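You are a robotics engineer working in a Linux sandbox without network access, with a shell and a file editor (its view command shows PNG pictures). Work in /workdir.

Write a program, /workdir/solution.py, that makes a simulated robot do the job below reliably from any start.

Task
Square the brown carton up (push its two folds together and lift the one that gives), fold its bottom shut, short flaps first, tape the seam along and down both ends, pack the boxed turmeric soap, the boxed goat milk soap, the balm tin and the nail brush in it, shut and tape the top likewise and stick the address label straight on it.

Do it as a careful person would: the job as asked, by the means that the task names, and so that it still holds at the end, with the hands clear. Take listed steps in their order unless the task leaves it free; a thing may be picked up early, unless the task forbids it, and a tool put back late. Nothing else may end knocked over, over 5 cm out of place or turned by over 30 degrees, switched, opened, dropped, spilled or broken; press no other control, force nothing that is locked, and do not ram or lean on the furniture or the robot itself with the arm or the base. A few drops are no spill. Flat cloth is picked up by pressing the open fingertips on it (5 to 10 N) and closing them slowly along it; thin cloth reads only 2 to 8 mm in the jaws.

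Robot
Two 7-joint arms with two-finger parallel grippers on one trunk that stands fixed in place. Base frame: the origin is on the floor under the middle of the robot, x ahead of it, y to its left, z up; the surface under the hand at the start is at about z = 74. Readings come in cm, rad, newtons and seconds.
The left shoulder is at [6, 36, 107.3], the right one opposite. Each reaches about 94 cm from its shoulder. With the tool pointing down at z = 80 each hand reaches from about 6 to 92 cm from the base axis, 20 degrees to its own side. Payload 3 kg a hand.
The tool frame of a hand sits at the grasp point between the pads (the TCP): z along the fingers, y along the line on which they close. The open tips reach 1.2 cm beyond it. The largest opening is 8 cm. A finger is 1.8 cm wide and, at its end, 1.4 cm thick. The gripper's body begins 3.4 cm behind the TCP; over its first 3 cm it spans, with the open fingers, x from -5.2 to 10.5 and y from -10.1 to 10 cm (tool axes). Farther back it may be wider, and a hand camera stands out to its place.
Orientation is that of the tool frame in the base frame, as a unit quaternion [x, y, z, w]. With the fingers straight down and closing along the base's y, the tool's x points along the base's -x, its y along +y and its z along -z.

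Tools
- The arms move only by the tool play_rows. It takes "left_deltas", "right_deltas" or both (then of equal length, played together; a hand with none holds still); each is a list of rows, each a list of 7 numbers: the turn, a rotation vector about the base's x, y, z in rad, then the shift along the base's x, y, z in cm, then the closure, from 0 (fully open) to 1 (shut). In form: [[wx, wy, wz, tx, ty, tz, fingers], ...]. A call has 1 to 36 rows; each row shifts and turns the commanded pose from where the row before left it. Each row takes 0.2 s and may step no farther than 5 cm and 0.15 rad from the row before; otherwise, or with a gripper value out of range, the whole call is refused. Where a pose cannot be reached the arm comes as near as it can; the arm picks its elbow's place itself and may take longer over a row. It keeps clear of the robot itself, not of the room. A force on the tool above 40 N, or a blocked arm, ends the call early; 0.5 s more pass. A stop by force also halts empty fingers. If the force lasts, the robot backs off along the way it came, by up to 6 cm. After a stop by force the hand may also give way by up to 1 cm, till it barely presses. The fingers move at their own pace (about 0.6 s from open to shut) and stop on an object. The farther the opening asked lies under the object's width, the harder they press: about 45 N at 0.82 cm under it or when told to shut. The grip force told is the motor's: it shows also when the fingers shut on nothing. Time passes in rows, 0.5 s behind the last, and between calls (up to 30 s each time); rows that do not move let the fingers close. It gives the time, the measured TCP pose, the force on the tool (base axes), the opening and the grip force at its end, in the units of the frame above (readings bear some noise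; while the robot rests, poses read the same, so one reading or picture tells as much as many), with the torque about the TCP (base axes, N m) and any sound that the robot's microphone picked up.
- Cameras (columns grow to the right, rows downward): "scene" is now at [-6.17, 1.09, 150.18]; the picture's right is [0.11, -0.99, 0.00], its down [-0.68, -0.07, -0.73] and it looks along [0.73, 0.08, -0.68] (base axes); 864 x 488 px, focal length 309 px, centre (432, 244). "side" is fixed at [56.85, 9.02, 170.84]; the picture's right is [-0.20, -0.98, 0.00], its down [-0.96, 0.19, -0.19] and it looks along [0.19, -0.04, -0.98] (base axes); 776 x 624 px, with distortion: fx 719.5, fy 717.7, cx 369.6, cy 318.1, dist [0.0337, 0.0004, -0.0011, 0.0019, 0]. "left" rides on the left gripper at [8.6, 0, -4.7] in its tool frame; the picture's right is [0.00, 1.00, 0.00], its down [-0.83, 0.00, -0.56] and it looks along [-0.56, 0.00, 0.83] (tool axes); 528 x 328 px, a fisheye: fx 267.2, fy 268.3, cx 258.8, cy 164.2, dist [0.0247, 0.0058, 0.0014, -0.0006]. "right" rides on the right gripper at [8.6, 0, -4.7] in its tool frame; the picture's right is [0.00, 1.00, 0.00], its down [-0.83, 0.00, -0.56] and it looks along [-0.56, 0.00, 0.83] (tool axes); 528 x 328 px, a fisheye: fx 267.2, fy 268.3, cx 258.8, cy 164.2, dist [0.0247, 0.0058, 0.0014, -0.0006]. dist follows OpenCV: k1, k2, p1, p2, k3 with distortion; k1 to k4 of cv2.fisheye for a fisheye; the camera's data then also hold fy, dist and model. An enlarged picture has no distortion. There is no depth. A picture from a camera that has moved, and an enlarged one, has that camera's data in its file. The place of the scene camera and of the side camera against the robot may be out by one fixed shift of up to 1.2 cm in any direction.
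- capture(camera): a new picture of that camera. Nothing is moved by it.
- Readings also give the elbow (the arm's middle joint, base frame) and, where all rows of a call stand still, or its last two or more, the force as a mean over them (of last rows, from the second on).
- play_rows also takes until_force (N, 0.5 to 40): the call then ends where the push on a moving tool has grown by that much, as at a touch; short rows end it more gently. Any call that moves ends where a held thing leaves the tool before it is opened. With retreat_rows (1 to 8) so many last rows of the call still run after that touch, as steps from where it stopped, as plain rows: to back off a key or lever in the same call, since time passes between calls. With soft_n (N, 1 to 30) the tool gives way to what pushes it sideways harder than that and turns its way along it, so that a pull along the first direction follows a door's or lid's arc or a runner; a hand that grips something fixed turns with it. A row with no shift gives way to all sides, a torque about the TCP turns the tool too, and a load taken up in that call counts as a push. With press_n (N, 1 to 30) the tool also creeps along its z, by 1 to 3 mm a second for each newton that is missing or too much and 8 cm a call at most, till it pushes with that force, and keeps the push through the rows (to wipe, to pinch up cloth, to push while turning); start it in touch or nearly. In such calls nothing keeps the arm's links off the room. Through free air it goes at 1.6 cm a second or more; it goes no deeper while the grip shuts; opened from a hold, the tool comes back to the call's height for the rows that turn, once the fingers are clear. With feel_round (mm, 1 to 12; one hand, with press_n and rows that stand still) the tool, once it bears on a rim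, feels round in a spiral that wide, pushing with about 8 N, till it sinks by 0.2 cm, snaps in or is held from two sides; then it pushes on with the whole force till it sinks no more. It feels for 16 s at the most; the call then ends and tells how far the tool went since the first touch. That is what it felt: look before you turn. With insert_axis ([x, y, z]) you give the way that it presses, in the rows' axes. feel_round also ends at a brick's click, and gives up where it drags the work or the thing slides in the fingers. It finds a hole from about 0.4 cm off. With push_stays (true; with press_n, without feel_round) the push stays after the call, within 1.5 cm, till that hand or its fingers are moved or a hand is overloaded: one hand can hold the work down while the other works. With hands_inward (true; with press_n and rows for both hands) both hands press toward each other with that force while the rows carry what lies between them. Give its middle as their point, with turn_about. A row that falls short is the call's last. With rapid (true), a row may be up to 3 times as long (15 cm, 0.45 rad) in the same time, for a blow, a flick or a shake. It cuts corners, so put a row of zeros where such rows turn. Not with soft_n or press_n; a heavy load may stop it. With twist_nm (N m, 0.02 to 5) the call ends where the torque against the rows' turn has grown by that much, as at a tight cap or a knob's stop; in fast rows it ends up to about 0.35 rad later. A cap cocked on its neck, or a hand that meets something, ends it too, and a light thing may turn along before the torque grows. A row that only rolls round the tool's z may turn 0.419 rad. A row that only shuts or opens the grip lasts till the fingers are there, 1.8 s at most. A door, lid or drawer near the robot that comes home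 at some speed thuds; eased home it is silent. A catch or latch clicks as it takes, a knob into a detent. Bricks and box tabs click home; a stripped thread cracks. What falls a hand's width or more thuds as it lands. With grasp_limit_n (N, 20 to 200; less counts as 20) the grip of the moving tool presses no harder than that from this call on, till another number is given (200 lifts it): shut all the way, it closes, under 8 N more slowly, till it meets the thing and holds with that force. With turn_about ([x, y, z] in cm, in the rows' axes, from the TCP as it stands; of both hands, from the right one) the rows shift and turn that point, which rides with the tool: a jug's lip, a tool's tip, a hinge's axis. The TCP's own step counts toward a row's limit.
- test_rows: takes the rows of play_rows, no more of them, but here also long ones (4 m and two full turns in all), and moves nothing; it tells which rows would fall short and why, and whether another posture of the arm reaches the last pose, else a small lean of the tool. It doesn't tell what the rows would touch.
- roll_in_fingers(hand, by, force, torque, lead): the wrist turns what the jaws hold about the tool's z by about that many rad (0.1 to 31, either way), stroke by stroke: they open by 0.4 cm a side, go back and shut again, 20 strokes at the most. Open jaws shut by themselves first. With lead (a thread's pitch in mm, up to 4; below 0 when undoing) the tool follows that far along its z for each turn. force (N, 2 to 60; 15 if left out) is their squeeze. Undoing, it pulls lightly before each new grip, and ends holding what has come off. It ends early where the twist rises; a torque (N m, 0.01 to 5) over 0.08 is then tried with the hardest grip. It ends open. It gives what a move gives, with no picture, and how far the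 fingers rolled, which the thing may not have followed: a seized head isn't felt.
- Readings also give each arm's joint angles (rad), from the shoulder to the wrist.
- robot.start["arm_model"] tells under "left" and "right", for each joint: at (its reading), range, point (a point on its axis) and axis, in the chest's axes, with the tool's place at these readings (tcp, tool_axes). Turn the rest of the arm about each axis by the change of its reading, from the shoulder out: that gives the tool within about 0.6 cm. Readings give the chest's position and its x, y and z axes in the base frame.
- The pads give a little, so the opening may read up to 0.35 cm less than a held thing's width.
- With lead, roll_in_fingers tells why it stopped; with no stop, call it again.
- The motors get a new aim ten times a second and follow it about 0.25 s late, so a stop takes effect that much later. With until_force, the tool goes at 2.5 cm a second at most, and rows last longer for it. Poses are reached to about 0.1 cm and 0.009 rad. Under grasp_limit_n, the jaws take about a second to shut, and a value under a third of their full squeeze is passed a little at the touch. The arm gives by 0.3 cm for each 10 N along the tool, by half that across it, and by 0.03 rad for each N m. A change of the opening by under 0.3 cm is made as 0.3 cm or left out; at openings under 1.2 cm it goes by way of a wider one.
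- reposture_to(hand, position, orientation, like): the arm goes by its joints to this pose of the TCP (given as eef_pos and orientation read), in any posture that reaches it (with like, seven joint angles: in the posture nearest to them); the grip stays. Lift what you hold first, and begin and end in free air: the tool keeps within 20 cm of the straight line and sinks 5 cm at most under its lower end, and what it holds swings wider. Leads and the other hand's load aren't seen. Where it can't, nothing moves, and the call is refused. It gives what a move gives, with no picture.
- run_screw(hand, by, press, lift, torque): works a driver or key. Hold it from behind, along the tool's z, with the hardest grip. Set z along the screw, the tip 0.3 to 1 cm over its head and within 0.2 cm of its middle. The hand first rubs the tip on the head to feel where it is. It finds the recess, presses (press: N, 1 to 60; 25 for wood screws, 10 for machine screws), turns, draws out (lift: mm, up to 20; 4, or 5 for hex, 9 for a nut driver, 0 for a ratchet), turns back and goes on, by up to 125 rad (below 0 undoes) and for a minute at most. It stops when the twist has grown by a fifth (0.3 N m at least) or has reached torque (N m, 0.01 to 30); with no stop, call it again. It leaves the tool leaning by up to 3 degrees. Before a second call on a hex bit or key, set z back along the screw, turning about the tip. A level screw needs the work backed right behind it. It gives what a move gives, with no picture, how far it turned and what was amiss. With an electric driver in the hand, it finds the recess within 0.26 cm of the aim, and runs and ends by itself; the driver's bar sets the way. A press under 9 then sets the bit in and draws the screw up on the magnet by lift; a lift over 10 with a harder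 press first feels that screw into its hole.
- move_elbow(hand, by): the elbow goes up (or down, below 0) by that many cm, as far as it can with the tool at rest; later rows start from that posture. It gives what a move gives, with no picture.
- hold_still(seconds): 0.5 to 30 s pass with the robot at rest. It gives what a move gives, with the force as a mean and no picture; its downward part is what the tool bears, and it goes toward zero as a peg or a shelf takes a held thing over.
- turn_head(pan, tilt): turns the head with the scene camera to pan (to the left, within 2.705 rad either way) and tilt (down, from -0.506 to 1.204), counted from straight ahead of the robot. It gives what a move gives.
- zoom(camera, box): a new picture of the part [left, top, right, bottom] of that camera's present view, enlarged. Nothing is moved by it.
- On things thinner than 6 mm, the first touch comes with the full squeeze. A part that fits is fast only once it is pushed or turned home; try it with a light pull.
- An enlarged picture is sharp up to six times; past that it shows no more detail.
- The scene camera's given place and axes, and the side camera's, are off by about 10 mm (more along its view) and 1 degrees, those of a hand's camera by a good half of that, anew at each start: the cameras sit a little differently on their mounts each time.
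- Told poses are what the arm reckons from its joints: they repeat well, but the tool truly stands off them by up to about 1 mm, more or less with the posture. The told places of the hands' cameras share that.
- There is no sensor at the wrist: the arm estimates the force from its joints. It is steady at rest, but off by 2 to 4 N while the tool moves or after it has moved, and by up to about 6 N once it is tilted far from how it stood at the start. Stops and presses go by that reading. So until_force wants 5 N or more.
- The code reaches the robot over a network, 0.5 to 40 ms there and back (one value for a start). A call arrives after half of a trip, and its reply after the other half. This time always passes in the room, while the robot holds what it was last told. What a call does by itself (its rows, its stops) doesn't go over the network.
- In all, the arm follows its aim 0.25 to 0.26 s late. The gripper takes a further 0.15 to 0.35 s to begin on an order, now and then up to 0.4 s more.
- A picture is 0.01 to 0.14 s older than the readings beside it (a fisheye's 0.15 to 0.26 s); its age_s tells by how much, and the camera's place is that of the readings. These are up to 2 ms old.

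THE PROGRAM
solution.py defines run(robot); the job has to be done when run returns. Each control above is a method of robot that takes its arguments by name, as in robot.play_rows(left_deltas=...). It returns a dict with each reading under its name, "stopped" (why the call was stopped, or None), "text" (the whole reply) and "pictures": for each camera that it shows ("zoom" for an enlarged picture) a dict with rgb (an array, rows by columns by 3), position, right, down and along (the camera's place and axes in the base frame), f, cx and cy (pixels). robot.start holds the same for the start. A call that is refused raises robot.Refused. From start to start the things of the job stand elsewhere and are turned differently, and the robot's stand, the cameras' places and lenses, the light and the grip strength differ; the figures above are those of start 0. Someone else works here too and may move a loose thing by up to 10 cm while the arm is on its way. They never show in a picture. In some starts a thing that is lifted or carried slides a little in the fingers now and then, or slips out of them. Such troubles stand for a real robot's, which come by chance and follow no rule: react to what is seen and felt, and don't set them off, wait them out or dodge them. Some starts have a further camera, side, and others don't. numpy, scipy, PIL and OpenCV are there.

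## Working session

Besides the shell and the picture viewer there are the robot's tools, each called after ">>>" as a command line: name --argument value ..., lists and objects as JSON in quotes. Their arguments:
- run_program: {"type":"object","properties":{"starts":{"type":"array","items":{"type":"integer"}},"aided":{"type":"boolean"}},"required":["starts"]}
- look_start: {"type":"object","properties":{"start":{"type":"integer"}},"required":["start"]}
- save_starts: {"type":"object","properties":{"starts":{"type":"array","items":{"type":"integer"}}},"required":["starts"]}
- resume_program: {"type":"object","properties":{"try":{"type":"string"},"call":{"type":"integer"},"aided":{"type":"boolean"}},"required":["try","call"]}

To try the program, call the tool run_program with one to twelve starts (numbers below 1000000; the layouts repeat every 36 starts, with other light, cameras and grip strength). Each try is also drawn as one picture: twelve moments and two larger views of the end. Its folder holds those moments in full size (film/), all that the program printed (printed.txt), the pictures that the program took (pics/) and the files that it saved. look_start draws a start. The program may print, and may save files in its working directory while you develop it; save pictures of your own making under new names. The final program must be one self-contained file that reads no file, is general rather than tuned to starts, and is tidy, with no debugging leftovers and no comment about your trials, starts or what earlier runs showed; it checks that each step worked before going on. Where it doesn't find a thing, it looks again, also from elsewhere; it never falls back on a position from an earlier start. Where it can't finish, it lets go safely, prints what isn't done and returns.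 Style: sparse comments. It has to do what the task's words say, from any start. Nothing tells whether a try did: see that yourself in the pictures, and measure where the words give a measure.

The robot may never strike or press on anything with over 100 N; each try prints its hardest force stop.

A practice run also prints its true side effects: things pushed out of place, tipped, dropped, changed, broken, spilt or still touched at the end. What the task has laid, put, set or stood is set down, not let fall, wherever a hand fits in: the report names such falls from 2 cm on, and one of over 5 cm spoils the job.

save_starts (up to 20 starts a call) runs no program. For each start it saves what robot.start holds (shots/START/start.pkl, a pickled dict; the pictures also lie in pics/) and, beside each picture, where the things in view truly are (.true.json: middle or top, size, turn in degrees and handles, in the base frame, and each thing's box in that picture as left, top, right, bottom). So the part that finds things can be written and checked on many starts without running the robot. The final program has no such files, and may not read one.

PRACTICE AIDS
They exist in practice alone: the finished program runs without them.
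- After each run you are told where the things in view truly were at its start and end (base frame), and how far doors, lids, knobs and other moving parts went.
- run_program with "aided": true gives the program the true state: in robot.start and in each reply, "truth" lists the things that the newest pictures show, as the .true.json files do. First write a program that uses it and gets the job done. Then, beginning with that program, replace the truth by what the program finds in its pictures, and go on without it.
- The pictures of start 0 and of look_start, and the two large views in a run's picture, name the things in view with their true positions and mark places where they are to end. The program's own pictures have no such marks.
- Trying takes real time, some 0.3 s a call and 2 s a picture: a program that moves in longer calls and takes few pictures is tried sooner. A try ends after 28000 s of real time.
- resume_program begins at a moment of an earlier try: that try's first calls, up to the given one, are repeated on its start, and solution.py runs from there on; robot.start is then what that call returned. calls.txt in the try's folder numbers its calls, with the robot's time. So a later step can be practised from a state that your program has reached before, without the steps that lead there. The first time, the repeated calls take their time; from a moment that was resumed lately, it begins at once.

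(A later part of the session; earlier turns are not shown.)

View /workdir/shots/0/pics/000_side.png

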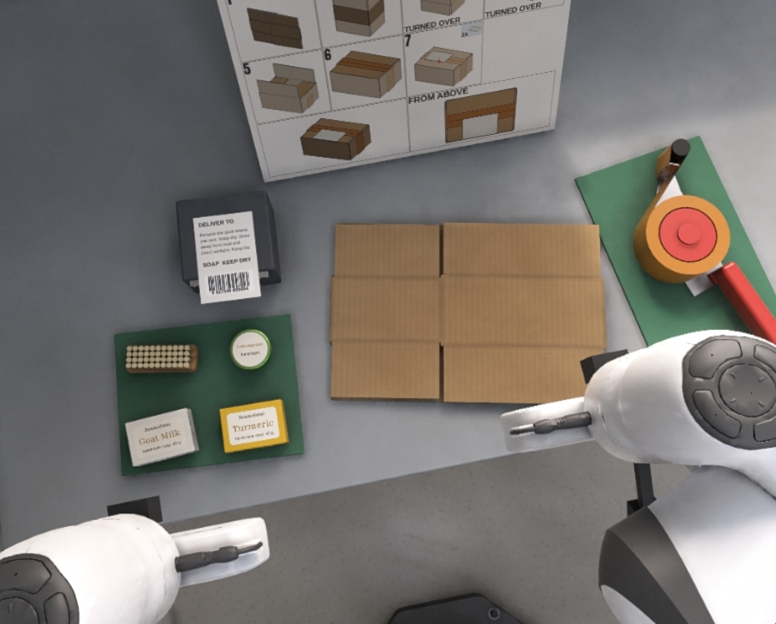

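```bash
cd /workdir; grep "^==" dev/summ.txt | cut -c1-110; for n in "carton inside" "tape gun" "address label" "tape mat" "goods mat"; do grep "$n" dev/summ.txt | cut -c1-130; done; grep -v "^==" dev/summ.txt | sed 's/{.*//' | sort | uniq -c
cat > dev/sheet.py <<'E'
import sys,cv2,numpy as np
def sheet(files,out,cols,w):
    ims=[]
    for f in files:
        im=cv2.imread(f)
        if im is None: continue
        h=int(im.shape[0]*w/im.shape[1]); im=cv2.resize(im,(w,h),interpolation=cv2.INTER_AREA if w<im.shape[1] else cv2.INTER_CUBIC)
        cv2.putText(im,'/'.join(f.split('/')[-3:]).replace('/pics','').replace('.png',''),(3,14),0,0.45,(0,0,0),3)
        cv2.putText(im,'/'.join(f.split('/')[-3:]).replace('/pics','').replace('.png',''),(3,14),0,0.45,(0,255,255),1)
        ims.append(im)
    H=max(i.shape[0] for i in ims)
    rows=(len(ims)+cols-1)//cols
    S=np.zeros((rows*H,cols*w,3),np.uint8)
    for k,i in enumerate(ims): S[k//cols*H:k//cols*H+i.shape[0],k%cols*w:k%cols*w+w]=i
    cv2.imwrite(out,S)
if __name__=='__main__':
    sheet(sys.argv[4:],sys.argv[1],int(sys.argv[2]),int(sys.argv[3]))
E
python3 dev/sheet.py dev/s.png 4 480 shots/{1,2,3,4,5,6,7,8,9,10,11,12}/pics/000_side.png
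cat > solution.py <<'E'
def run(robot):
    r=robot.play_rows(left_deltas=[[0,0,0,-2,3,1,0]]*8,right_deltas=[[0,0,0,-2,-4,1,0]]*8)
    print(r['text'])
    print(list(r['pictures']))
    r=robot.zoom(camera='scene',box=[420,120,560,240])
    print(r['text'], {k:v for k,v in r['pictures']['zoom'].items() if k!='rgb'}, r['pictures']['zoom']['rgb'].shape)
    robot.zoom(camera='scene',box=[540,200,660,310])
    robot.zoom(camera='scene',box=[330,180,450,300])
    robot.zoom(camera='scene',box=[420,210,560,310])
    robot.zoom(camera='side',box=[560,120,776,380])
    robot.zoom(camera='side',box=[160,170,300,320])
    robot.capture(camera='scene')
    robot.capture(camera='side')
E
```

```text
== 0 ['scene', 'right', 'left', 'side'] [51.55, 28.86, 103.04] [56.15, -13.34, 100.09] [-0.01, -0.01, 107.29] 
== 1 ['scene', 'right', 'left', 'side'] [51.28, 43.8, 107.3] [54.97, -3.73, 105.73] [-0.0, 0.0, 107.3] [6.0, 3
== 2 ['scene', 'right', 'left', 'side'] [48.1, 32.07, 98.33] [40.7, -5.31, 106.71] [0.01, -0.01, 107.3] [6.0, 
== 3 ['scene', 'right', 'left', 'side'] [44.55, 33.29, 98.34] [53.1, -14.96, 101.16] [0.0, 0.02, 107.3] [6.0, 
== 4 ['scene', 'right', 'left', 'side'] [45.31, 27.6, 102.41] [47.81, -8.22, 100.56] [0.02, 0.02, 107.29] [6.0
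== 5 ['scene', 'right', 'left', 'side'] [52.96, 34.32, 105.92] [58.06, -15.66, 103.04] [-0.02, 0.0, 107.31] [6
== 6 ['scene', 'right', 'left', 'side'] [46.32, 28.41, 98.33] [40.91, -3.7, 106.33] [-0.0, 0.01, 107.28] [6.0,
== 7 ['scene', 'right', 'left', 'side'] [46.55, 36.01, 101.54] [54.23, -12.09, 100.11] [-0.01, 0.03, 107.31] [
== 8 ['scene', 'right', 'left', 'side'] [53.54, 38.02, 107.86] [60.68, -16.15, 97.89] [0.01, -0.02, 107.29] [6
== 9 ['scene', 'right', 'left', 'side'] [45.68, 35.4, 101.57] [48.19, -5.3, 100.65] [0.01, 0.01, 107.31] [6.0,
== 10 ['scene', 'right', 'left', 'side'] [58.8, 35.82, 101.53] [48.0, -6.7, 103.62] [-0.0, -0.01, 107.3] [6.0,
== 11 ['scene', 'right', 'left', 'side'] [48.04, 33.67, 102.89] [40.78, -4.8, 105.92] [0.01, -0.0, 107.31] [6.
== 12 ['scene', 'right', 'left', 'side'] [52.78, 39.55, 103.59] [47.94, -7.26, 103.85] [-0.0, 0.01, 107.29] [6
== 13 ['scene', 'right', 'left', 'side'] [51.93, 40.76, 99.19] [59.72, -14.7, 103.98] [-0.01, 0.0, 107.31] [6.
== 14 ['scene', 'right', 'left', 'side'] [48.1, 33.58, 98.28] [40.81, -4.83, 107.09] [0.0, 0.01, 107.3] [6.0, 
== 15 ['scene', 'right', 'left', 'side'] [52.67, 39.76, 105.66] [59.37, -12.36, 102.96] [0.01, 0.02, 107.3] [6
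== 16 ['scene', 'right', 'left', 'side'] [53.33, 44.96, 104.21] [48.39, -3.81, 100.59] [-0.01, -0.0, 107.28] [
== 17 ['scene', 'right', 'left', 'side'] [50.09, 37.55, 106.12] [66.38, -14.97, 103.36] [0.0, -0.01, 107.33] [
== 18 ['scene', 'right', 'left', 'side'] [47.05, 38.38, 101.02] [67.92, -13.87, 98.34] [-0.01, -0.0, 107.28] [
== 19 ['scene', 'right', 'left', 'side'] [48.55, 37.04, 98.11] [56.83, -14.77, 104.81] [0.01, -0.0, 107.32] [6
== 20 ['scene', 'right', 'left', 'side'] [46.53, 31.02, 104.58] [47.9, -7.67, 102.74] [0.01, -0.01, 107.29] [6
== 21 ['scene', 'right', 'left', 'side'] [54.9, 35.02, 102.4] [67.71, -16.54, 102.15] [-0.0, 0.0, 107.3] [6.0,
== 22 ['scene', 'right', 'left', 'side'] [46.97, 29.98, 98.69] [48.02, -6.88, 99.22] [-0.0, -0.01, 107.32] [6.
== 23 ['scene', 'right', 'left', 'side'] [57.12, 40.23, 98.71] [51.69, -13.43, 100.43] [0.0, -0.01, 107.31] [6
== 24 ['scene', 'right', 'left', 'side'] [50.37, 32.43, 100.05] [62.67, -16.46, 102.94] [0.0, -0.0, 107.31] [6
== 25 ['scene', 'right', 'left', 'side'] [51.92, 34.09, 106.61] [61.73, -16.95, 104.49] [-0.0, 0.0, 107.29] [6
== 26 ['scene', 'right', 'left', 'side'] [53.03, 44.27, 105.12] [48.23, -5.43, 99.7] [0.0, 0.0, 107.3] [6.0, 3
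== 27 ['scene', 'right', 'left', 'side'] [51.42, 46.15, 108.25] [55.67, -11.65, 106.53] [0.01, 0.0, 107.3] [6.
== 28 ['scene', 'right', 'left', 'side'] [56.49, 39.07, 99.23] [63.52, -13.03, 98.78] [-0.0, -0.01, 107.3] [6.
== 29 ['scene', 'right', 'left', 'side'] [51.3, 32.12, 102.66] [54.3, -3.3, 103.81] [0.01, -0.01, 107.3] [6.0,
== 30 ['scene', 'right', 'left', 'side'] [42.73, 28.97, 107.96] [66.55, -18.23, 101.0] [-0.0, 0.0, 107.3] [6.0
== 31 ['scene', 'right', 'left', 'side'] [50.71, 35.57, 102.21] [63.32, -11.07, 101.38] [-0.01, 0.01, 107.32] 
== 32 ['scene', 'right', 'left', 'side'] [40.45, 31.93, 104.52] [48.37, -3.79, 101.4] [0.01, 0.01, 107.29] [6.
== 33 ['scene', 'right', 'left', 'side'] [54.23, 38.35, 98.16] [48.13, -6.1, 103.4] [0.01, 0.0, 107.3] [6.0, 3
== 34 ['scene', 'right', 'left', 'side'] [50.69, 32.45, 103.98] [51.03, -9.67, 107.01] [-0.01, 0.01, 107.29] [
== 35 ['scene', 'right', 'left', 'side'] [47.11, 36.18, 100.99] [61.55, -12.3, 103.52] [-0.01, 0.0, 107.3] [6.
    brown carton inside {'top': [70.5, 0.4, 81.8], 'size': [20.8, 13.8], 'yaw': -102.0}
    brown carton inside {'top': [65.0, 4.0, 81.8], 'size': [20.8, 13.8], 'yaw': -98.0}
    brown carton inside {'top': [67.0, 1.1, 81.9], 'size': [20.8, 13.8], 'yaw': -78.0}
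    brown carton inside {'top': [65.8, 1.1, 81.8], 'size': [20.8, 13.8], 'yaw': -79.0}
    brown carton inside {'top': [67.6, 4.8, 81.8], 'size': [20.8, 13.8], 'yaw': -102.0}
    brown carton inside {'top': [67.3, 0.9, 81.8], 'size': [20.8, 13.8], 'yaw': -107.0}
    brown carton inside {'top': [70.9, 2.4, 81.8], 'size': [20.8, 13.8], 'yaw': -106.0}
    brown carton inside {'top': [64.7, -0.7, 81.8], 'size': [20.8, 13.8], 'yaw': -81.0}
    brown carton inside {'top': [67.7, 2.3, 81.9], 'size': [20.8, 13.8], 'yaw': -82.0}
    brown carton inside {'top': [67.9, 2.8, 81.8], 'size': [20.8, 13.8], 'yaw': -93.0}
    brown carton inside {'top': [67.1, 1.8, 81.8], 'size': [20.8, 13.8], 'yaw': -85.0}
    brown carton inside {'top': [63.4, 0.9, 81.8], 'size': [20.8, 13.8], 'yaw': -97.0}
    brown carton inside {'top': [67.7, 3.2, 81.8], 'size': [20.8, 13.8], 'yaw': -94.0}
    brown carton inside {'top': [65.5, -1.5, 81.8], 'size': [20.8, 13.8], 'yaw': -71.0}
    brown carton inside {'top': [63.6, 3.8, 81.8], 'size': [20.8, 13.8], 'yaw': -92.0}
    brown carton inside {'top': [66.7, 2.6, 81.8], 'size': [20.8, 13.8], 'yaw': -94.0}
    brown carton inside {'top': [67.0, 0.5, 81.8], 'size': [20.8, 13.8], 'yaw': -78.0}
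    brown carton inside {'top': [63.6, -0.2, 81.9], 'size': [20.8, 13.8], 'yaw': -89.0}
    brown carton inside {'top': [68.4, 2.4, 81.8], 'size': [20.8, 13.8], 'yaw': -110.0}
    brown carton inside {'top': [68.6, 2.3, 81.8], 'size': [20.8, 13.8], 'yaw': -105.0}
    brown carton inside {'top': [68.8, 0.5, 81.8], 'size': [20.8, 13.8], 'yaw': -89.0}
    brown carton inside {'top': [65.2, 2.1, 81.8], 'size': [20.8, 13.8], 'yaw': -90.0}
    brown carton inside {'top': [69.4, 1.8, 81.9], 'size': [20.8, 13.8], 'yaw': -93.0}
    brown carton inside {'top': [68.2, -0.6, 81.8], 'size': [20.8, 13.8], 'yaw': -83.0}
    brown carton inside {'top': [68.7, 1.8, 81.8], 'size': [20.8, 13.8], 'yaw': -89.0}
    brown carton inside {'top': [67.1, 1.0, 81.9], 'size': [20.8, 13.8], 'yaw': -82.0}
    brown carton inside {'top': [64.5, 0.1, 81.8], 'size': [20.8, 13.8], 'yaw': -103.0}
    brown carton inside {'top': [65.7, 1.6, 81.9], 'size': [20.8, 13.8], 'yaw': -82.0}
    brown carton inside {'top': [68.5, 4.4, 81.8], 'size': [20.8, 13.8], 'yaw': -96.0}
    brown carton inside {'top': [64.2, 2.1, 81.9], 'size': [20.8, 13.8], 'yaw': -102.0}
    brown carton inside {'top': [66.9, 2.4, 81.8], 'size': [20.8, 13.8], 'yaw': -94.0}
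    brown carton inside {'top': [65.8, -1.6, 81.9], 'size': [20.8, 13.8], 'yaw': -82.0}
    brown carton inside {'top': [63.3, 2.9, 81.8], 'size': [20.8, 13.8], 'yaw': -89.0}
    brown carton inside {'top': [69.9, 2.9, 81.9], 'size': [20.8, 13.8], 'yaw': -102.0}
    brown carton inside {'top': [67.3, 3.0, 81.8], 'size': [20.8, 13.8], 'yaw': -90.0}
    brown carton inside {'top': [67.3, 3.0, 81.8], 'size': [20.8, 13.8], 'yaw': -90.0}
    red tape gun {'centre': [73.5, -39.4, 77.4], 'size': [30.7, 12.5, 5.8], 'yaw': 19.0, 'foot_top_z': [74.5, 80.3], 'handles': [[
    red tape gun {'centre': [73.6, -37.9, 77.4], 'size': [30.7, 12.5, 5.8], 'yaw': 7.0, 'foot_top_z': [74.5, 80.3], 'handles': [[6
    red tape gun {'centre': [74.0, -33.4, 77.4], 'size': [30.7, 12.5, 5.8], 'yaw': 5.0, 'foot_top_z': [74.5, 80.3], 'handles': [[6
    red tape gun {'centre': [75.1, -37.9, 77.4], 'size': [30.7, 12.5, 5.8], 'yaw': 21.0, 'foot_top_z': [74.5, 80.3], 'handles': [[
    red tape gun {'centre': [72.3, -36.5, 77.4], 'size': [30.7, 12.5, 5.8], 'yaw': -2.0, 'foot_top_z': [74.5, 80.3], 'handles': [[
    red tape gun {'centre': [72.5, -40.5, 77.4], 'size': [30.7, 12.5, 5.8], 'yaw': 17.0, 'foot_top_z': [74.5, 80.3], 'handles': [[
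    red tape gun {'centre': [73.5, -36.7, 77.4], 'size': [30.7, 12.5, 5.8], 'yaw': 16.0, 'foot_top_z': [74.5, 80.3], 'handles': [[
    red tape gun {'centre': [72.3, -35.8, 77.4], 'size': [30.7, 12.5, 5.8], 'yaw': -2.0, 'foot_top_z': [74.5, 80.3], 'handles': [[
    red tape gun {'centre': [73.4, -34.9, 77.4], 'size': [30.7, 12.5, 5.8], 'yaw': 9.0, 'foot_top_z': [74.5, 80.3], 'handles': [[6
    red tape gun {'centre': [71.9, -34.1, 77.4], 'size': [30.7, 12.5, 5.8], 'yaw': 8.0, 'foot_top_z': [74.5, 80.3], 'handles': [[6
    red tape gun {'centre': [73.7, -36.8, 77.4], 'size': [30.7, 12.5, 5.8], 'yaw': 1.0, 'foot_top_z': [74.5, 80.3], 'handles': [[6
    red tape gun {'centre': [74.5, -36.8, 77.4], 'size': [30.7, 12.5, 5.8], 'yaw': 23.0, 'foot_top_z': [74.5, 80.3], 'handles': [[
    red tape gun {'centre': [73.4, -36.6, 77.4], 'size': [30.7, 12.5, 5.8], 'yaw': 10.0, 'foot_top_z': [74.5, 80.3], 'handles': [[
    address label {'centre': [84.7, 22.2, 81.5], 'size': [7.6, 11.4, 0.0], 'yaw': -94.0, 'foot_top_z': [81.4, 81.6]}
    address label {'centre': [85.9, 24.2, 81.5], 'size': [7.6, 11.4, 0.0], 'yaw': -81.0, 'foot_top_z': [81.4, 81.6]}
    address label {'centre': [84.3, 21.9, 81.5], 'size': [7.6, 11.4, 0.0], 'yaw': -100.0, 'foot_top_z': [81.4, 81.6]}
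    address label {'centre': [84.8, 22.2, 81.5], 'size': [7.6, 11.4, 0.0], 'yaw': -96.0, 'foot_top_z': [81.4, 81.6]}
    address label {'centre': [85.6, 22.8, 81.5], 'size': [7.6, 11.4, 0.0], 'yaw': -84.0, 'foot_top_z': [81.4, 81.6]}
    address label {'centre': [86.0, 21.9, 81.5], 'size': [7.6, 11.4, 0.0], 'yaw': -82.0, 'foot_top_z': [81.4, 81.6]}
    address label {'centre': [87.1, 24.7, 81.5], 'size': [7.6, 11.4, 0.0], 'yaw': -96.0, 'foot_top_z': [81.4, 81.6]}
    address label {'centre': [84.9, 23.3, 81.5], 'size': [7.6, 11.4, 0.0], 'yaw': -97.0, 'foot_top_z': [81.4, 81.6]}
    address label {'centre': [86.3, 23.6, 81.5], 'size': [7.6, 11.4, 0.0], 'yaw': -95.0, 'foot_top_z': [81.4, 81.6]}
    address label {'centre': [85.9, 26.1, 81.5], 'size': [7.6, 11.4, 0.0], 'yaw': -126.0, 'foot_top_z': [81.4, 81.6]}
    address label {'centre': [87.0, 22.5, 81.5], 'size': [7.6, 11.4, 0.0], 'yaw': -85.0, 'foot_top_z': [81.4, 81.6]}
    address label {'centre': [85.4, 24.4, 81.5], 'size': [7.6, 11.4, 0.0], 'yaw': -97.0, 'foot_top_z': [81.4, 81.6]}
    address label {'centre': [84.9, 21.2, 81.5], 'size': [7.6, 11.4, 0.0], 'yaw': -102.0, 'foot_top_z': [81.4, 81.6]}
    address label {'centre': [88.0, 23.2, 81.5], 'size': [7.6, 11.4, 0.0], 'yaw': -71.0, 'foot_top_z': [81.4, 81.6]}
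    address label {'centre': [85.3, 23.3, 81.5], 'size': [7.6, 11.4, 0.0], 'yaw': -112.0, 'foot_top_z': [81.4, 81.6]}
    address label {'centre': [88.0, 26.1, 81.5], 'size': [7.6, 11.4, 0.0], 'yaw': -118.0, 'foot_top_z': [81.4, 81.6]}
    address label {'centre': [87.3, 24.5, 81.5], 'size': [7.6, 11.4, 0.0], 'yaw': -100.0, 'foot_top_z': [81.4, 81.6]}
    address label {'centre': [86.2, 23.9, 81.5], 'size': [7.6, 11.4, 0.0], 'yaw': -90.0, 'foot_top_z': [81.4, 81.6]}
    address label {'centre': [86.7, 24.6, 81.5], 'size': [7.6, 11.4, 0.0], 'yaw': -95.0, 'foot_top_z': [81.4, 81.6]}
    address label {'centre': [88.1, 23.6, 81.5], 'size': [7.6, 11.4, 0.0], 'yaw': -73.0, 'foot_top_z': [81.4, 81.6]}
    address label {'centre': [89.0, 25.1, 81.5], 'size': [7.6, 11.4, 0.0], 'yaw': -108.0, 'foot_top_z': [81.4, 81.6]}
    address label {'centre': [87.8, 22.9, 81.5], 'size': [7.6, 11.4, 0.0], 'yaw': -95.0, 'foot_top_z': [81.4, 81.6]}
    address label {'centre': [84.9, 22.8, 81.5], 'size': [7.6, 11.4, 0.0], 'yaw': -108.0, 'foot_top_z': [81.4, 81.6]}
    address label {'centre': [86.4, 24.9, 81.5], 'size': [7.6, 11.4, 0.0], 'yaw': -90.0, 'foot_top_z': [81.4, 81.6]}
    address label {'centre': [84.0, 21.2, 81.5], 'size': [7.6, 11.4, 0.0], 'yaw': -90.0, 'foot_top_z': [81.4, 81.6]}
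    address label {'centre': [86.5, 24.1, 81.5], 'size': [7.6, 11.4, 0.0], 'yaw': -94.0, 'foot_top_z': [81.4, 81.6]}
    address label {'centre': [88.2, 23.1, 81.5], 'size': [7.6, 11.4, 0.0], 'yaw': -93.0, 'foot_top_z': [81.4, 81.6]}
    address label {'centre': [85.9, 22.0, 81.5], 'size': [7.6, 11.4, 0.0], 'yaw': -101.0, 'foot_top_z': [81.4, 81.6]}
    address label {'centre': [86.3, 21.2, 81.5], 'size': [7.6, 11.4, 0.0], 'yaw': -100.0, 'foot_top_z': [81.4, 81.6]}
    address label {'centre': [88.3, 25.2, 81.5], 'size': [7.6, 11.4, 0.0], 'yaw': -97.0, 'foot_top_z': [81.4, 81.6]}
    address label {'centre': [85.9, 23.1, 81.5], 'size': [7.6, 11.4, 0.0], 'yaw': -96.0, 'foot_top_z': [81.4, 81.6]}
    address label {'centre': [84.1, 24.5, 81.5], 'size': [7.6, 11.4, 0.0], 'yaw': -88.0, 'foot_top_z': [81.4, 81.6]}
    address label {'centre': [86.0, 24.4, 81.5], 'size': [7.6, 11.4, 0.0], 'yaw': -81.0, 'foot_top_z': [81.4, 81.6]}
    address label {'centre': [84.7, 24.9, 81.5], 'size': [7.6, 11.4, 0.0], 'yaw': -101.0, 'foot_top_z': [81.4, 81.6]}
    address label {'centre': [85.4, 24.5, 81.5], 'size': [7.6, 11.4, 0.0], 'yaw': -90.0, 'foot_top_z': [81.4, 81.6]}
    address label {'centre': [85.4, 24.5, 81.5], 'size': [7.6, 11.4, 0.0], 'yaw': -90.0, 'foot_top_z': [81.4, 81.6]}
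    tape mat {'centre': [74.2, -37.3, 74.2], 'size': [19.0, 33.0, 0.5], 'yaw': -93.0, 'foot_top_z': [74.0, 74.5]}
    tape mat {'centre': [74.7, -32.8, 74.2], 'size': [19.0, 33.0, 0.5], 'yaw': -95.0, 'foot_top_z': [74.0, 74.5]}
    tape mat {'centre': [73.0, -35.4, 74.2], 'size': [19.0, 33.0, 0.5], 'yaw': -102.0, 'foot_top_z': [74.0, 74.5]}
    tape mat {'centre': [74.0, -34.3, 74.2], 'size': [19.0, 33.0, 0.5], 'yaw': -91.0, 'foot_top_z': [74.0, 74.5]}
    tape mat {'centre': [74.9, -36.1, 74.2], 'size': [19.0, 33.0, 0.5], 'yaw': -77.0, 'foot_top_z': [74.0, 74.5]}
    goods mat {'centre': [68.8, 28.6, 74.2], 'size': [24.0, 19.0, 0.5], 'yaw': -94.0, 'foot_top_z': [74.0, 74.5]}
    goods mat {'centre': [66.8, 29.5, 74.2], 'size': [24.0, 19.0, 0.5], 'yaw': -88.0, 'foot_top_z': [74.0, 74.5]}
    goods mat {'centre': [66.7, 28.7, 74.2], 'size': [24.0, 19.0, 0.5], 'yaw': -90.0, 'foot_top_z': [74.0, 74.5]}
    goods mat {'centre': [66.7, 28.7, 74.2], 'size': [24.0, 19.0, 0.5], 'yaw': -87.0, 'foot_top_z': [74.0, 74.5]}
    goods mat {'centre': [68.1, 29.6, 74.2], 'size': [24.0, 19.0, 0.5], 'yaw': -89.0, 'foot_top_z': [74.0, 74.5]}
    goods mat {'centre': [69.2, 29.7, 74.2], 'size': [24.0, 19.0, 0.5], 'yaw': -88.0, 'foot_top_z': [74.0, 74.5]}
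    goods mat {'centre': [66.8, 30.6, 74.2], 'size': [24.0, 19.0, 0.5], 'yaw': -93.0, 'foot_top_z': [74.0, 74.5]}
    goods mat {'centre': [67.8, 30.2, 74.2], 'size': [24.0, 19.0, 0.5], 'yaw': -93.0, 'foot_top_z': [74.0, 74.5]}
    goods mat {'centre': [67.2, 28.5, 74.2], 'size': [24.0, 19.0, 0.5], 'yaw': -86.0, 'foot_top_z': [74.0, 74.5]}
    goods mat {'centre': [68.2, 30.6, 74.2], 'size': [24.0, 19.0, 0.5], 'yaw': -101.0, 'foot_top_z': [74.0, 74.5]}
    goods mat {'centre': [65.4, 30.0, 74.2], 'size': [24.0, 19.0, 0.5], 'yaw': -85.0, 'foot_top_z': [74.0, 74.5]}
    goods mat {'centre': [68.1, 28.5, 74.2], 'size': [24.0, 19.0, 0.5], 'yaw': -93.0, 'foot_top_z': [74.0, 74.5]}
    goods mat {'centre': [64.9, 27.8, 74.2], 'size': [24.0, 19.0, 0.5], 'yaw': -89.0, 'foot_top_z': [74.0, 74.5]}
    goods mat {'centre': [67.4, 29.6, 74.2], 'size': [24.0, 19.0, 0.5], 'yaw': -93.0, 'foot_top_z': [74.0, 74.5]}
    goods mat {'centre': [69.1, 27.7, 74.2], 'size': [24.0, 19.0, 0.5], 'yaw': -90.0, 'foot_top_z': [74.0, 74.5]}
    goods mat {'centre': [66.3, 29.4, 74.2], 'size': [24.0, 19.0, 0.5], 'yaw': -91.0, 'foot_top_z': [74.0, 74.5]}
    goods mat {'centre': [69.4, 28.5, 74.2], 'size': [24.0, 19.0, 0.5], 'yaw': -83.0, 'foot_top_z': [74.0, 74.5]}
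    goods mat {'centre': [68.5, 30.3, 74.2], 'size': [24.0, 19.0, 0.5], 'yaw': -98.0, 'foot_top_z': [74.0, 74.5]}
    goods mat {'centre': [67.9, 29.7, 74.2], 'size': [24.0, 19.0, 0.5], 'yaw': -85.0, 'foot_top_z': [74.0, 74.5]}
    goods mat {'centre': [65.8, 30.0, 74.2], 'size': [24.0, 19.0, 0.5], 'yaw': -92.0, 'foot_top_z': [74.0, 74.5]}
    goods mat {'centre': [69.5, 29.5, 74.2], 'size': [24.0, 19.0, 0.5], 'yaw': -88.0, 'foot_top_z': [74.0, 74.5]}
    goods mat {'centre': [67.0, 29.5, 74.2], 'size': [24.0, 19.0, 0.5], 'yaw': -93.0, 'foot_top_z': [74.0, 74.5]}
    goods mat {'centre': [68.8, 29.3, 74.2], 'size': [24.0, 19.0, 0.5], 'yaw': -80.0, 'foot_top_z': [74.0, 74.5]}
    goods mat {'centre': [68.9, 28.9, 74.2], 'size': [24.0, 19.0, 0.5], 'yaw': -98.0, 'foot_top_z': [74.0, 74.5]}
    goods mat {'centre': [67.2, 29.9, 74.2], 'size': [24.0, 19.0, 0.5], 'yaw': -96.0, 'foot_top_z': [74.0, 74.5]}
    goods mat {'centre': [66.8, 30.3, 74.2], 'size': [24.0, 19.0, 0.5], 'yaw': -99.0, 'foot_top_z': [74.0, 74.5]}
    goods mat {'centre': [68.1, 30.4, 74.2], 'size': [24.0, 19.0, 0.5], 'yaw': -105.0, 'foot_top_z': [74.0, 74.5]}
    goods mat {'centre': [68.8, 30.3, 74.2], 'size': [24.0, 19.0, 0.5], 'yaw': -93.0, 'foot_top_z': [74.0, 74.5]}
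    goods mat {'centre': [65.4, 27.9, 74.2], 'size': [24.0, 19.0, 0.5], 'yaw': -88.0, 'foot_top_z': [74.0, 74.5]}
    goods mat {'centre': [67.0, 29.0, 74.2], 'size': [24.0, 19.0, 0.5], 'yaw': -90.0, 'foot_top_z': [74.0, 74.5]}
    goods mat {'centre': [67.0, 29.0, 74.2], 'size': [24.0, 19.0, 0.5], 'yaw': -90.0, 'foot_top_z': [74.0, 74.5]}
     36     address label 
     36     balm tin 
     36     boxed goat milk soap 
     36     boxed turmeric soap 
     33     brown carton 
     35     brown carton back wall 
     36     brown carton inside 
     36     brown carton left wall 
     31     goods mat 
      2     label feeder 
     36     nail brush 
     13     red tape gun 
      5     tape mat 
```

View /workdir/dev/s.png

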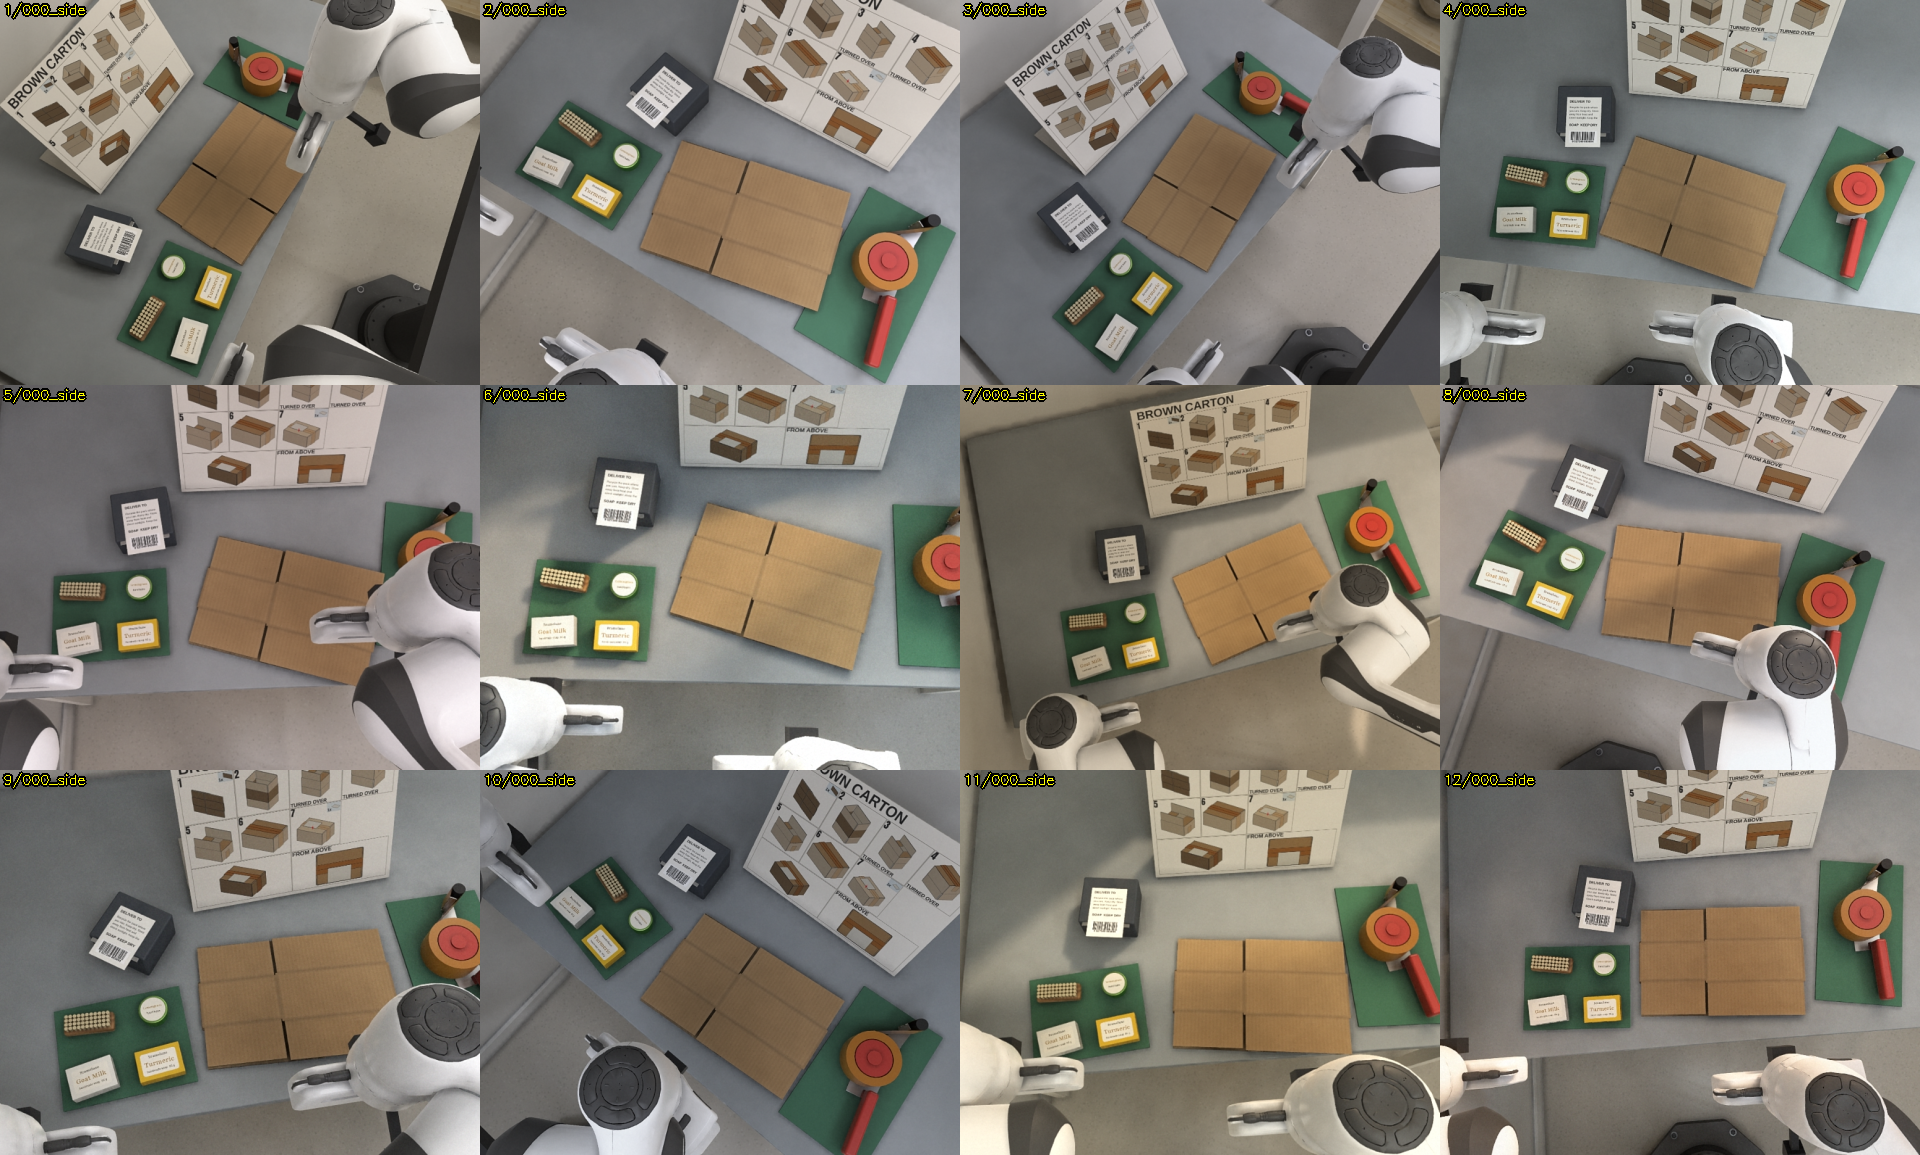

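>>> run_program --starts '[0]' --aided true

```text
start 0: the program ran to its end; ended at 2 s after 9 calls; force stops 1, the hardest at 53 N; side effects: none; picture: runs/003_start0/film.png
truly, at the start (base frame, cm): boxed turmeric soap middle [63.1, 23.0, 75.8], turned -92.0 degrees; brown carton inside top [70.5, 0.4, 81.8], turned -102.0 degrees; boxed goat milk soap middle [64.0, 35.0, 75.8], turned -87.0 degrees; balm tin middle [73.1, 21.8, 75.8], turned -94.0 degrees; nail brush middle [74.4, 33.7, 75.9], turned -100.0 degrees; address label middle [84.7, 22.2, 81.5], turned -94.0 degrees; brown carton back bottom flap middle [63.0, -13.3, 75.1], turned to 0.0 degrees (shut 90.0, open 0.0); brown carton right bottom flap middle [62.7, -16.8, 74.4], turned to -0.0 degrees (shut 90.0, open 0.0); brown carton back wall middle [71.5, -15.1, 75.1], turned to 178.0 degrees (shut 90.0, open 0.0); brown carton front bottom flap middle [66.2, 1.3, 74.2], turned to 0.0 degrees (shut 90.0, open 0.0); brown carton left bottom flap middle [67.3, 4.7, 74.8], turned to 0.0 degrees (shut 90.0, open 0.0); goods mat middle [68.8, 28.6, 74.2], turned -94.0 degrees; brown carton back top flap middle [79.9, -16.9, 75.1], turned to 0.0 degrees (shut 90.0, open 0.0); brown carton left wall middle [75.3, 3.0, 74.8], turned to 2.0 degrees (shut 90.0, open 0.0); brown carton front top flap middle [83.0, -2.2, 74.2], turned to 0.0 degrees (shut 90.0, open 0.0); red tape gun middle [73.5, -39.4, 77.4], turned 19.0 degrees
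truly, at the end (base frame, cm): boxed turmeric soap middle [63.1, 23.0, 75.8], turned -92.0 degrees; brown carton inside top [70.5, 0.4, 81.8], turned -102.0 degrees; boxed goat milk soap middle [64.0, 35.0, 75.8], turned -87.0 degrees; balm tin middle [73.1, 21.8, 75.8], turned -94.0 degrees; nail brush middle [74.4, 33.7, 75.9], turned -100.0 degrees; address label middle [84.7, 22.2, 81.5], turned -94.0 degrees
truly, parts that move: brown carton back bottom flap turns from 90 (shut) to 0 (open) degrees: 0 at the start, 0 to 0 on the way, 0 at the end; brown carton right bottom flap turns from 90 (shut) to 0 (open) degrees: -0 at the start, -0 to -0 on the way, -0 at the end; brown carton back wall turns from 90 (shut) to 0 (open) degrees: 178 at the start, 178 to 178 on the way, 178 at the end; brown carton front bottom flap turns from 90 (shut) to 0 (open) degrees: 0 at the start, 0 to 0 on the way, 0 at the end; brown carton left bottom flap turns from 90 (shut) to 0 (open) degrees: 0 at the start, 0 to 0 on the way, 0 at the end; brown carton back top flap turns from 90 (shut) to 0 (open) degrees: 0 at the start, 0 to 0 on the way, 0 at the end; brown carton left wall turns from 90 (shut) to 0 (open) degrees: 2 at the start, 2 to 2 on the way, 2 at the end; brown carton front top flap turns from 90 (shut) to 0 (open) degrees: 0 at the start, 0 to 0 on the way, 0 at the end
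t: 2.3
left_eef_pos: [37.19, 49.89, 110.24]
left_orientation: [0.005, 1.0, -0.004, 0.003]
left_force: [-1.3, -1.5, 4.4]
left_ft_torque: [0.12, -0.07, 0.06]
left_width: 8.0
left_gripper_force: 0.1
left_joint angles: [-0.157, -0.695, -0.232, 2.615, -0.147, 1.21, -0.295]
left_elbow: [-8.2, 35.7, 136.7]
right_eef_pos: [41.62, -42.09, 107.24]
right_orientation: [-0.001, 1.0, 0.004, 0.003]
right_force: [-0.7, -2.2, 0.6]
right_ft_torque: [0.2, -0.13, -0.02]
right_width: 8.0
right_gripper_force: 0.1
right_joint angles: [0.063, -0.597, -0.215, 2.63, -0.127, 1.098, -0.059]
right_elbow: [-5.01, -38.51, 138.0]
left joints allow a turn about the tool's z of: [4.189, -3.491]
right joints allow a turn about the tool's z of: [3.142, -4.363]
chest position: [-0.1, -0.09, 107.3]
chest axes: [[1.0, -0.0002, 0.0009], [0.0002, 1.0, 0.0009], [-0.0009, -0.0009, 1.0]]
head pan, tilt: [0.106, 0.747]
stops so far: 1, the hardest at 53 N
stopped in row 8 (left hand): the force on the tool passed its limit at 53 N (the readings are from after the stop); the commanded pose is now the measured one
[]
4.07 times; it has an f, cx and cy of its own {'position': array([ -6.31,   0.96, 150.17]), 'right': array([ 1.060e-01, -9.944e-01, -8.000e-04]), 'down': array([-0.6752, -0.0714, -0.7342]), 'along': array([ 0.73  ,  0.0784, -0.6789]), 'f': 1258.2, 'cx': 196.1, 'cy': 504.3, 'age_s': 0.075} (488, 864, 3)
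```

```bash
cd /workdir; ls -R runs/003_start0 | head -80; cat runs/003_start0/calls.txt
```

```text
runs/003_start0:
calls.txt
film
film.png
pics
printed.txt
solution.py

runs/003_start0/film:
00_0s.png
01_0s.png
02_0s.png
03_2s.png
04_2s.png
05_2s.png
06_2s.png
07_2s.png
08_2s.png
09_2s.png
10_2s.png
11_2s.png

runs/003_start0/pics:
000_left.json
000_left.png
000_right.json
000_right.png
000_scene.json
000_scene.png
000_side.json
000_side.png
002_zoom.json
002_zoom.png
003_zoom.json
003_zoom.png
004_zoom.json
004_zoom.png
005_zoom.json
005_zoom.png
006_zoom.json
006_zoom.png
007_zoom.json
007_zoom.png
008_scene.json
008_scene.png
009_side.json
009_side.png
1 2.3 s play_rows
2 2.3 s zoom
3 2.3 s zoom
4 2.3 s zoom
5 2.3 s zoom
6 2.3 s zoom
7 2.3 s zoom
8 2.3 s capture
9 2.4 s capture
```

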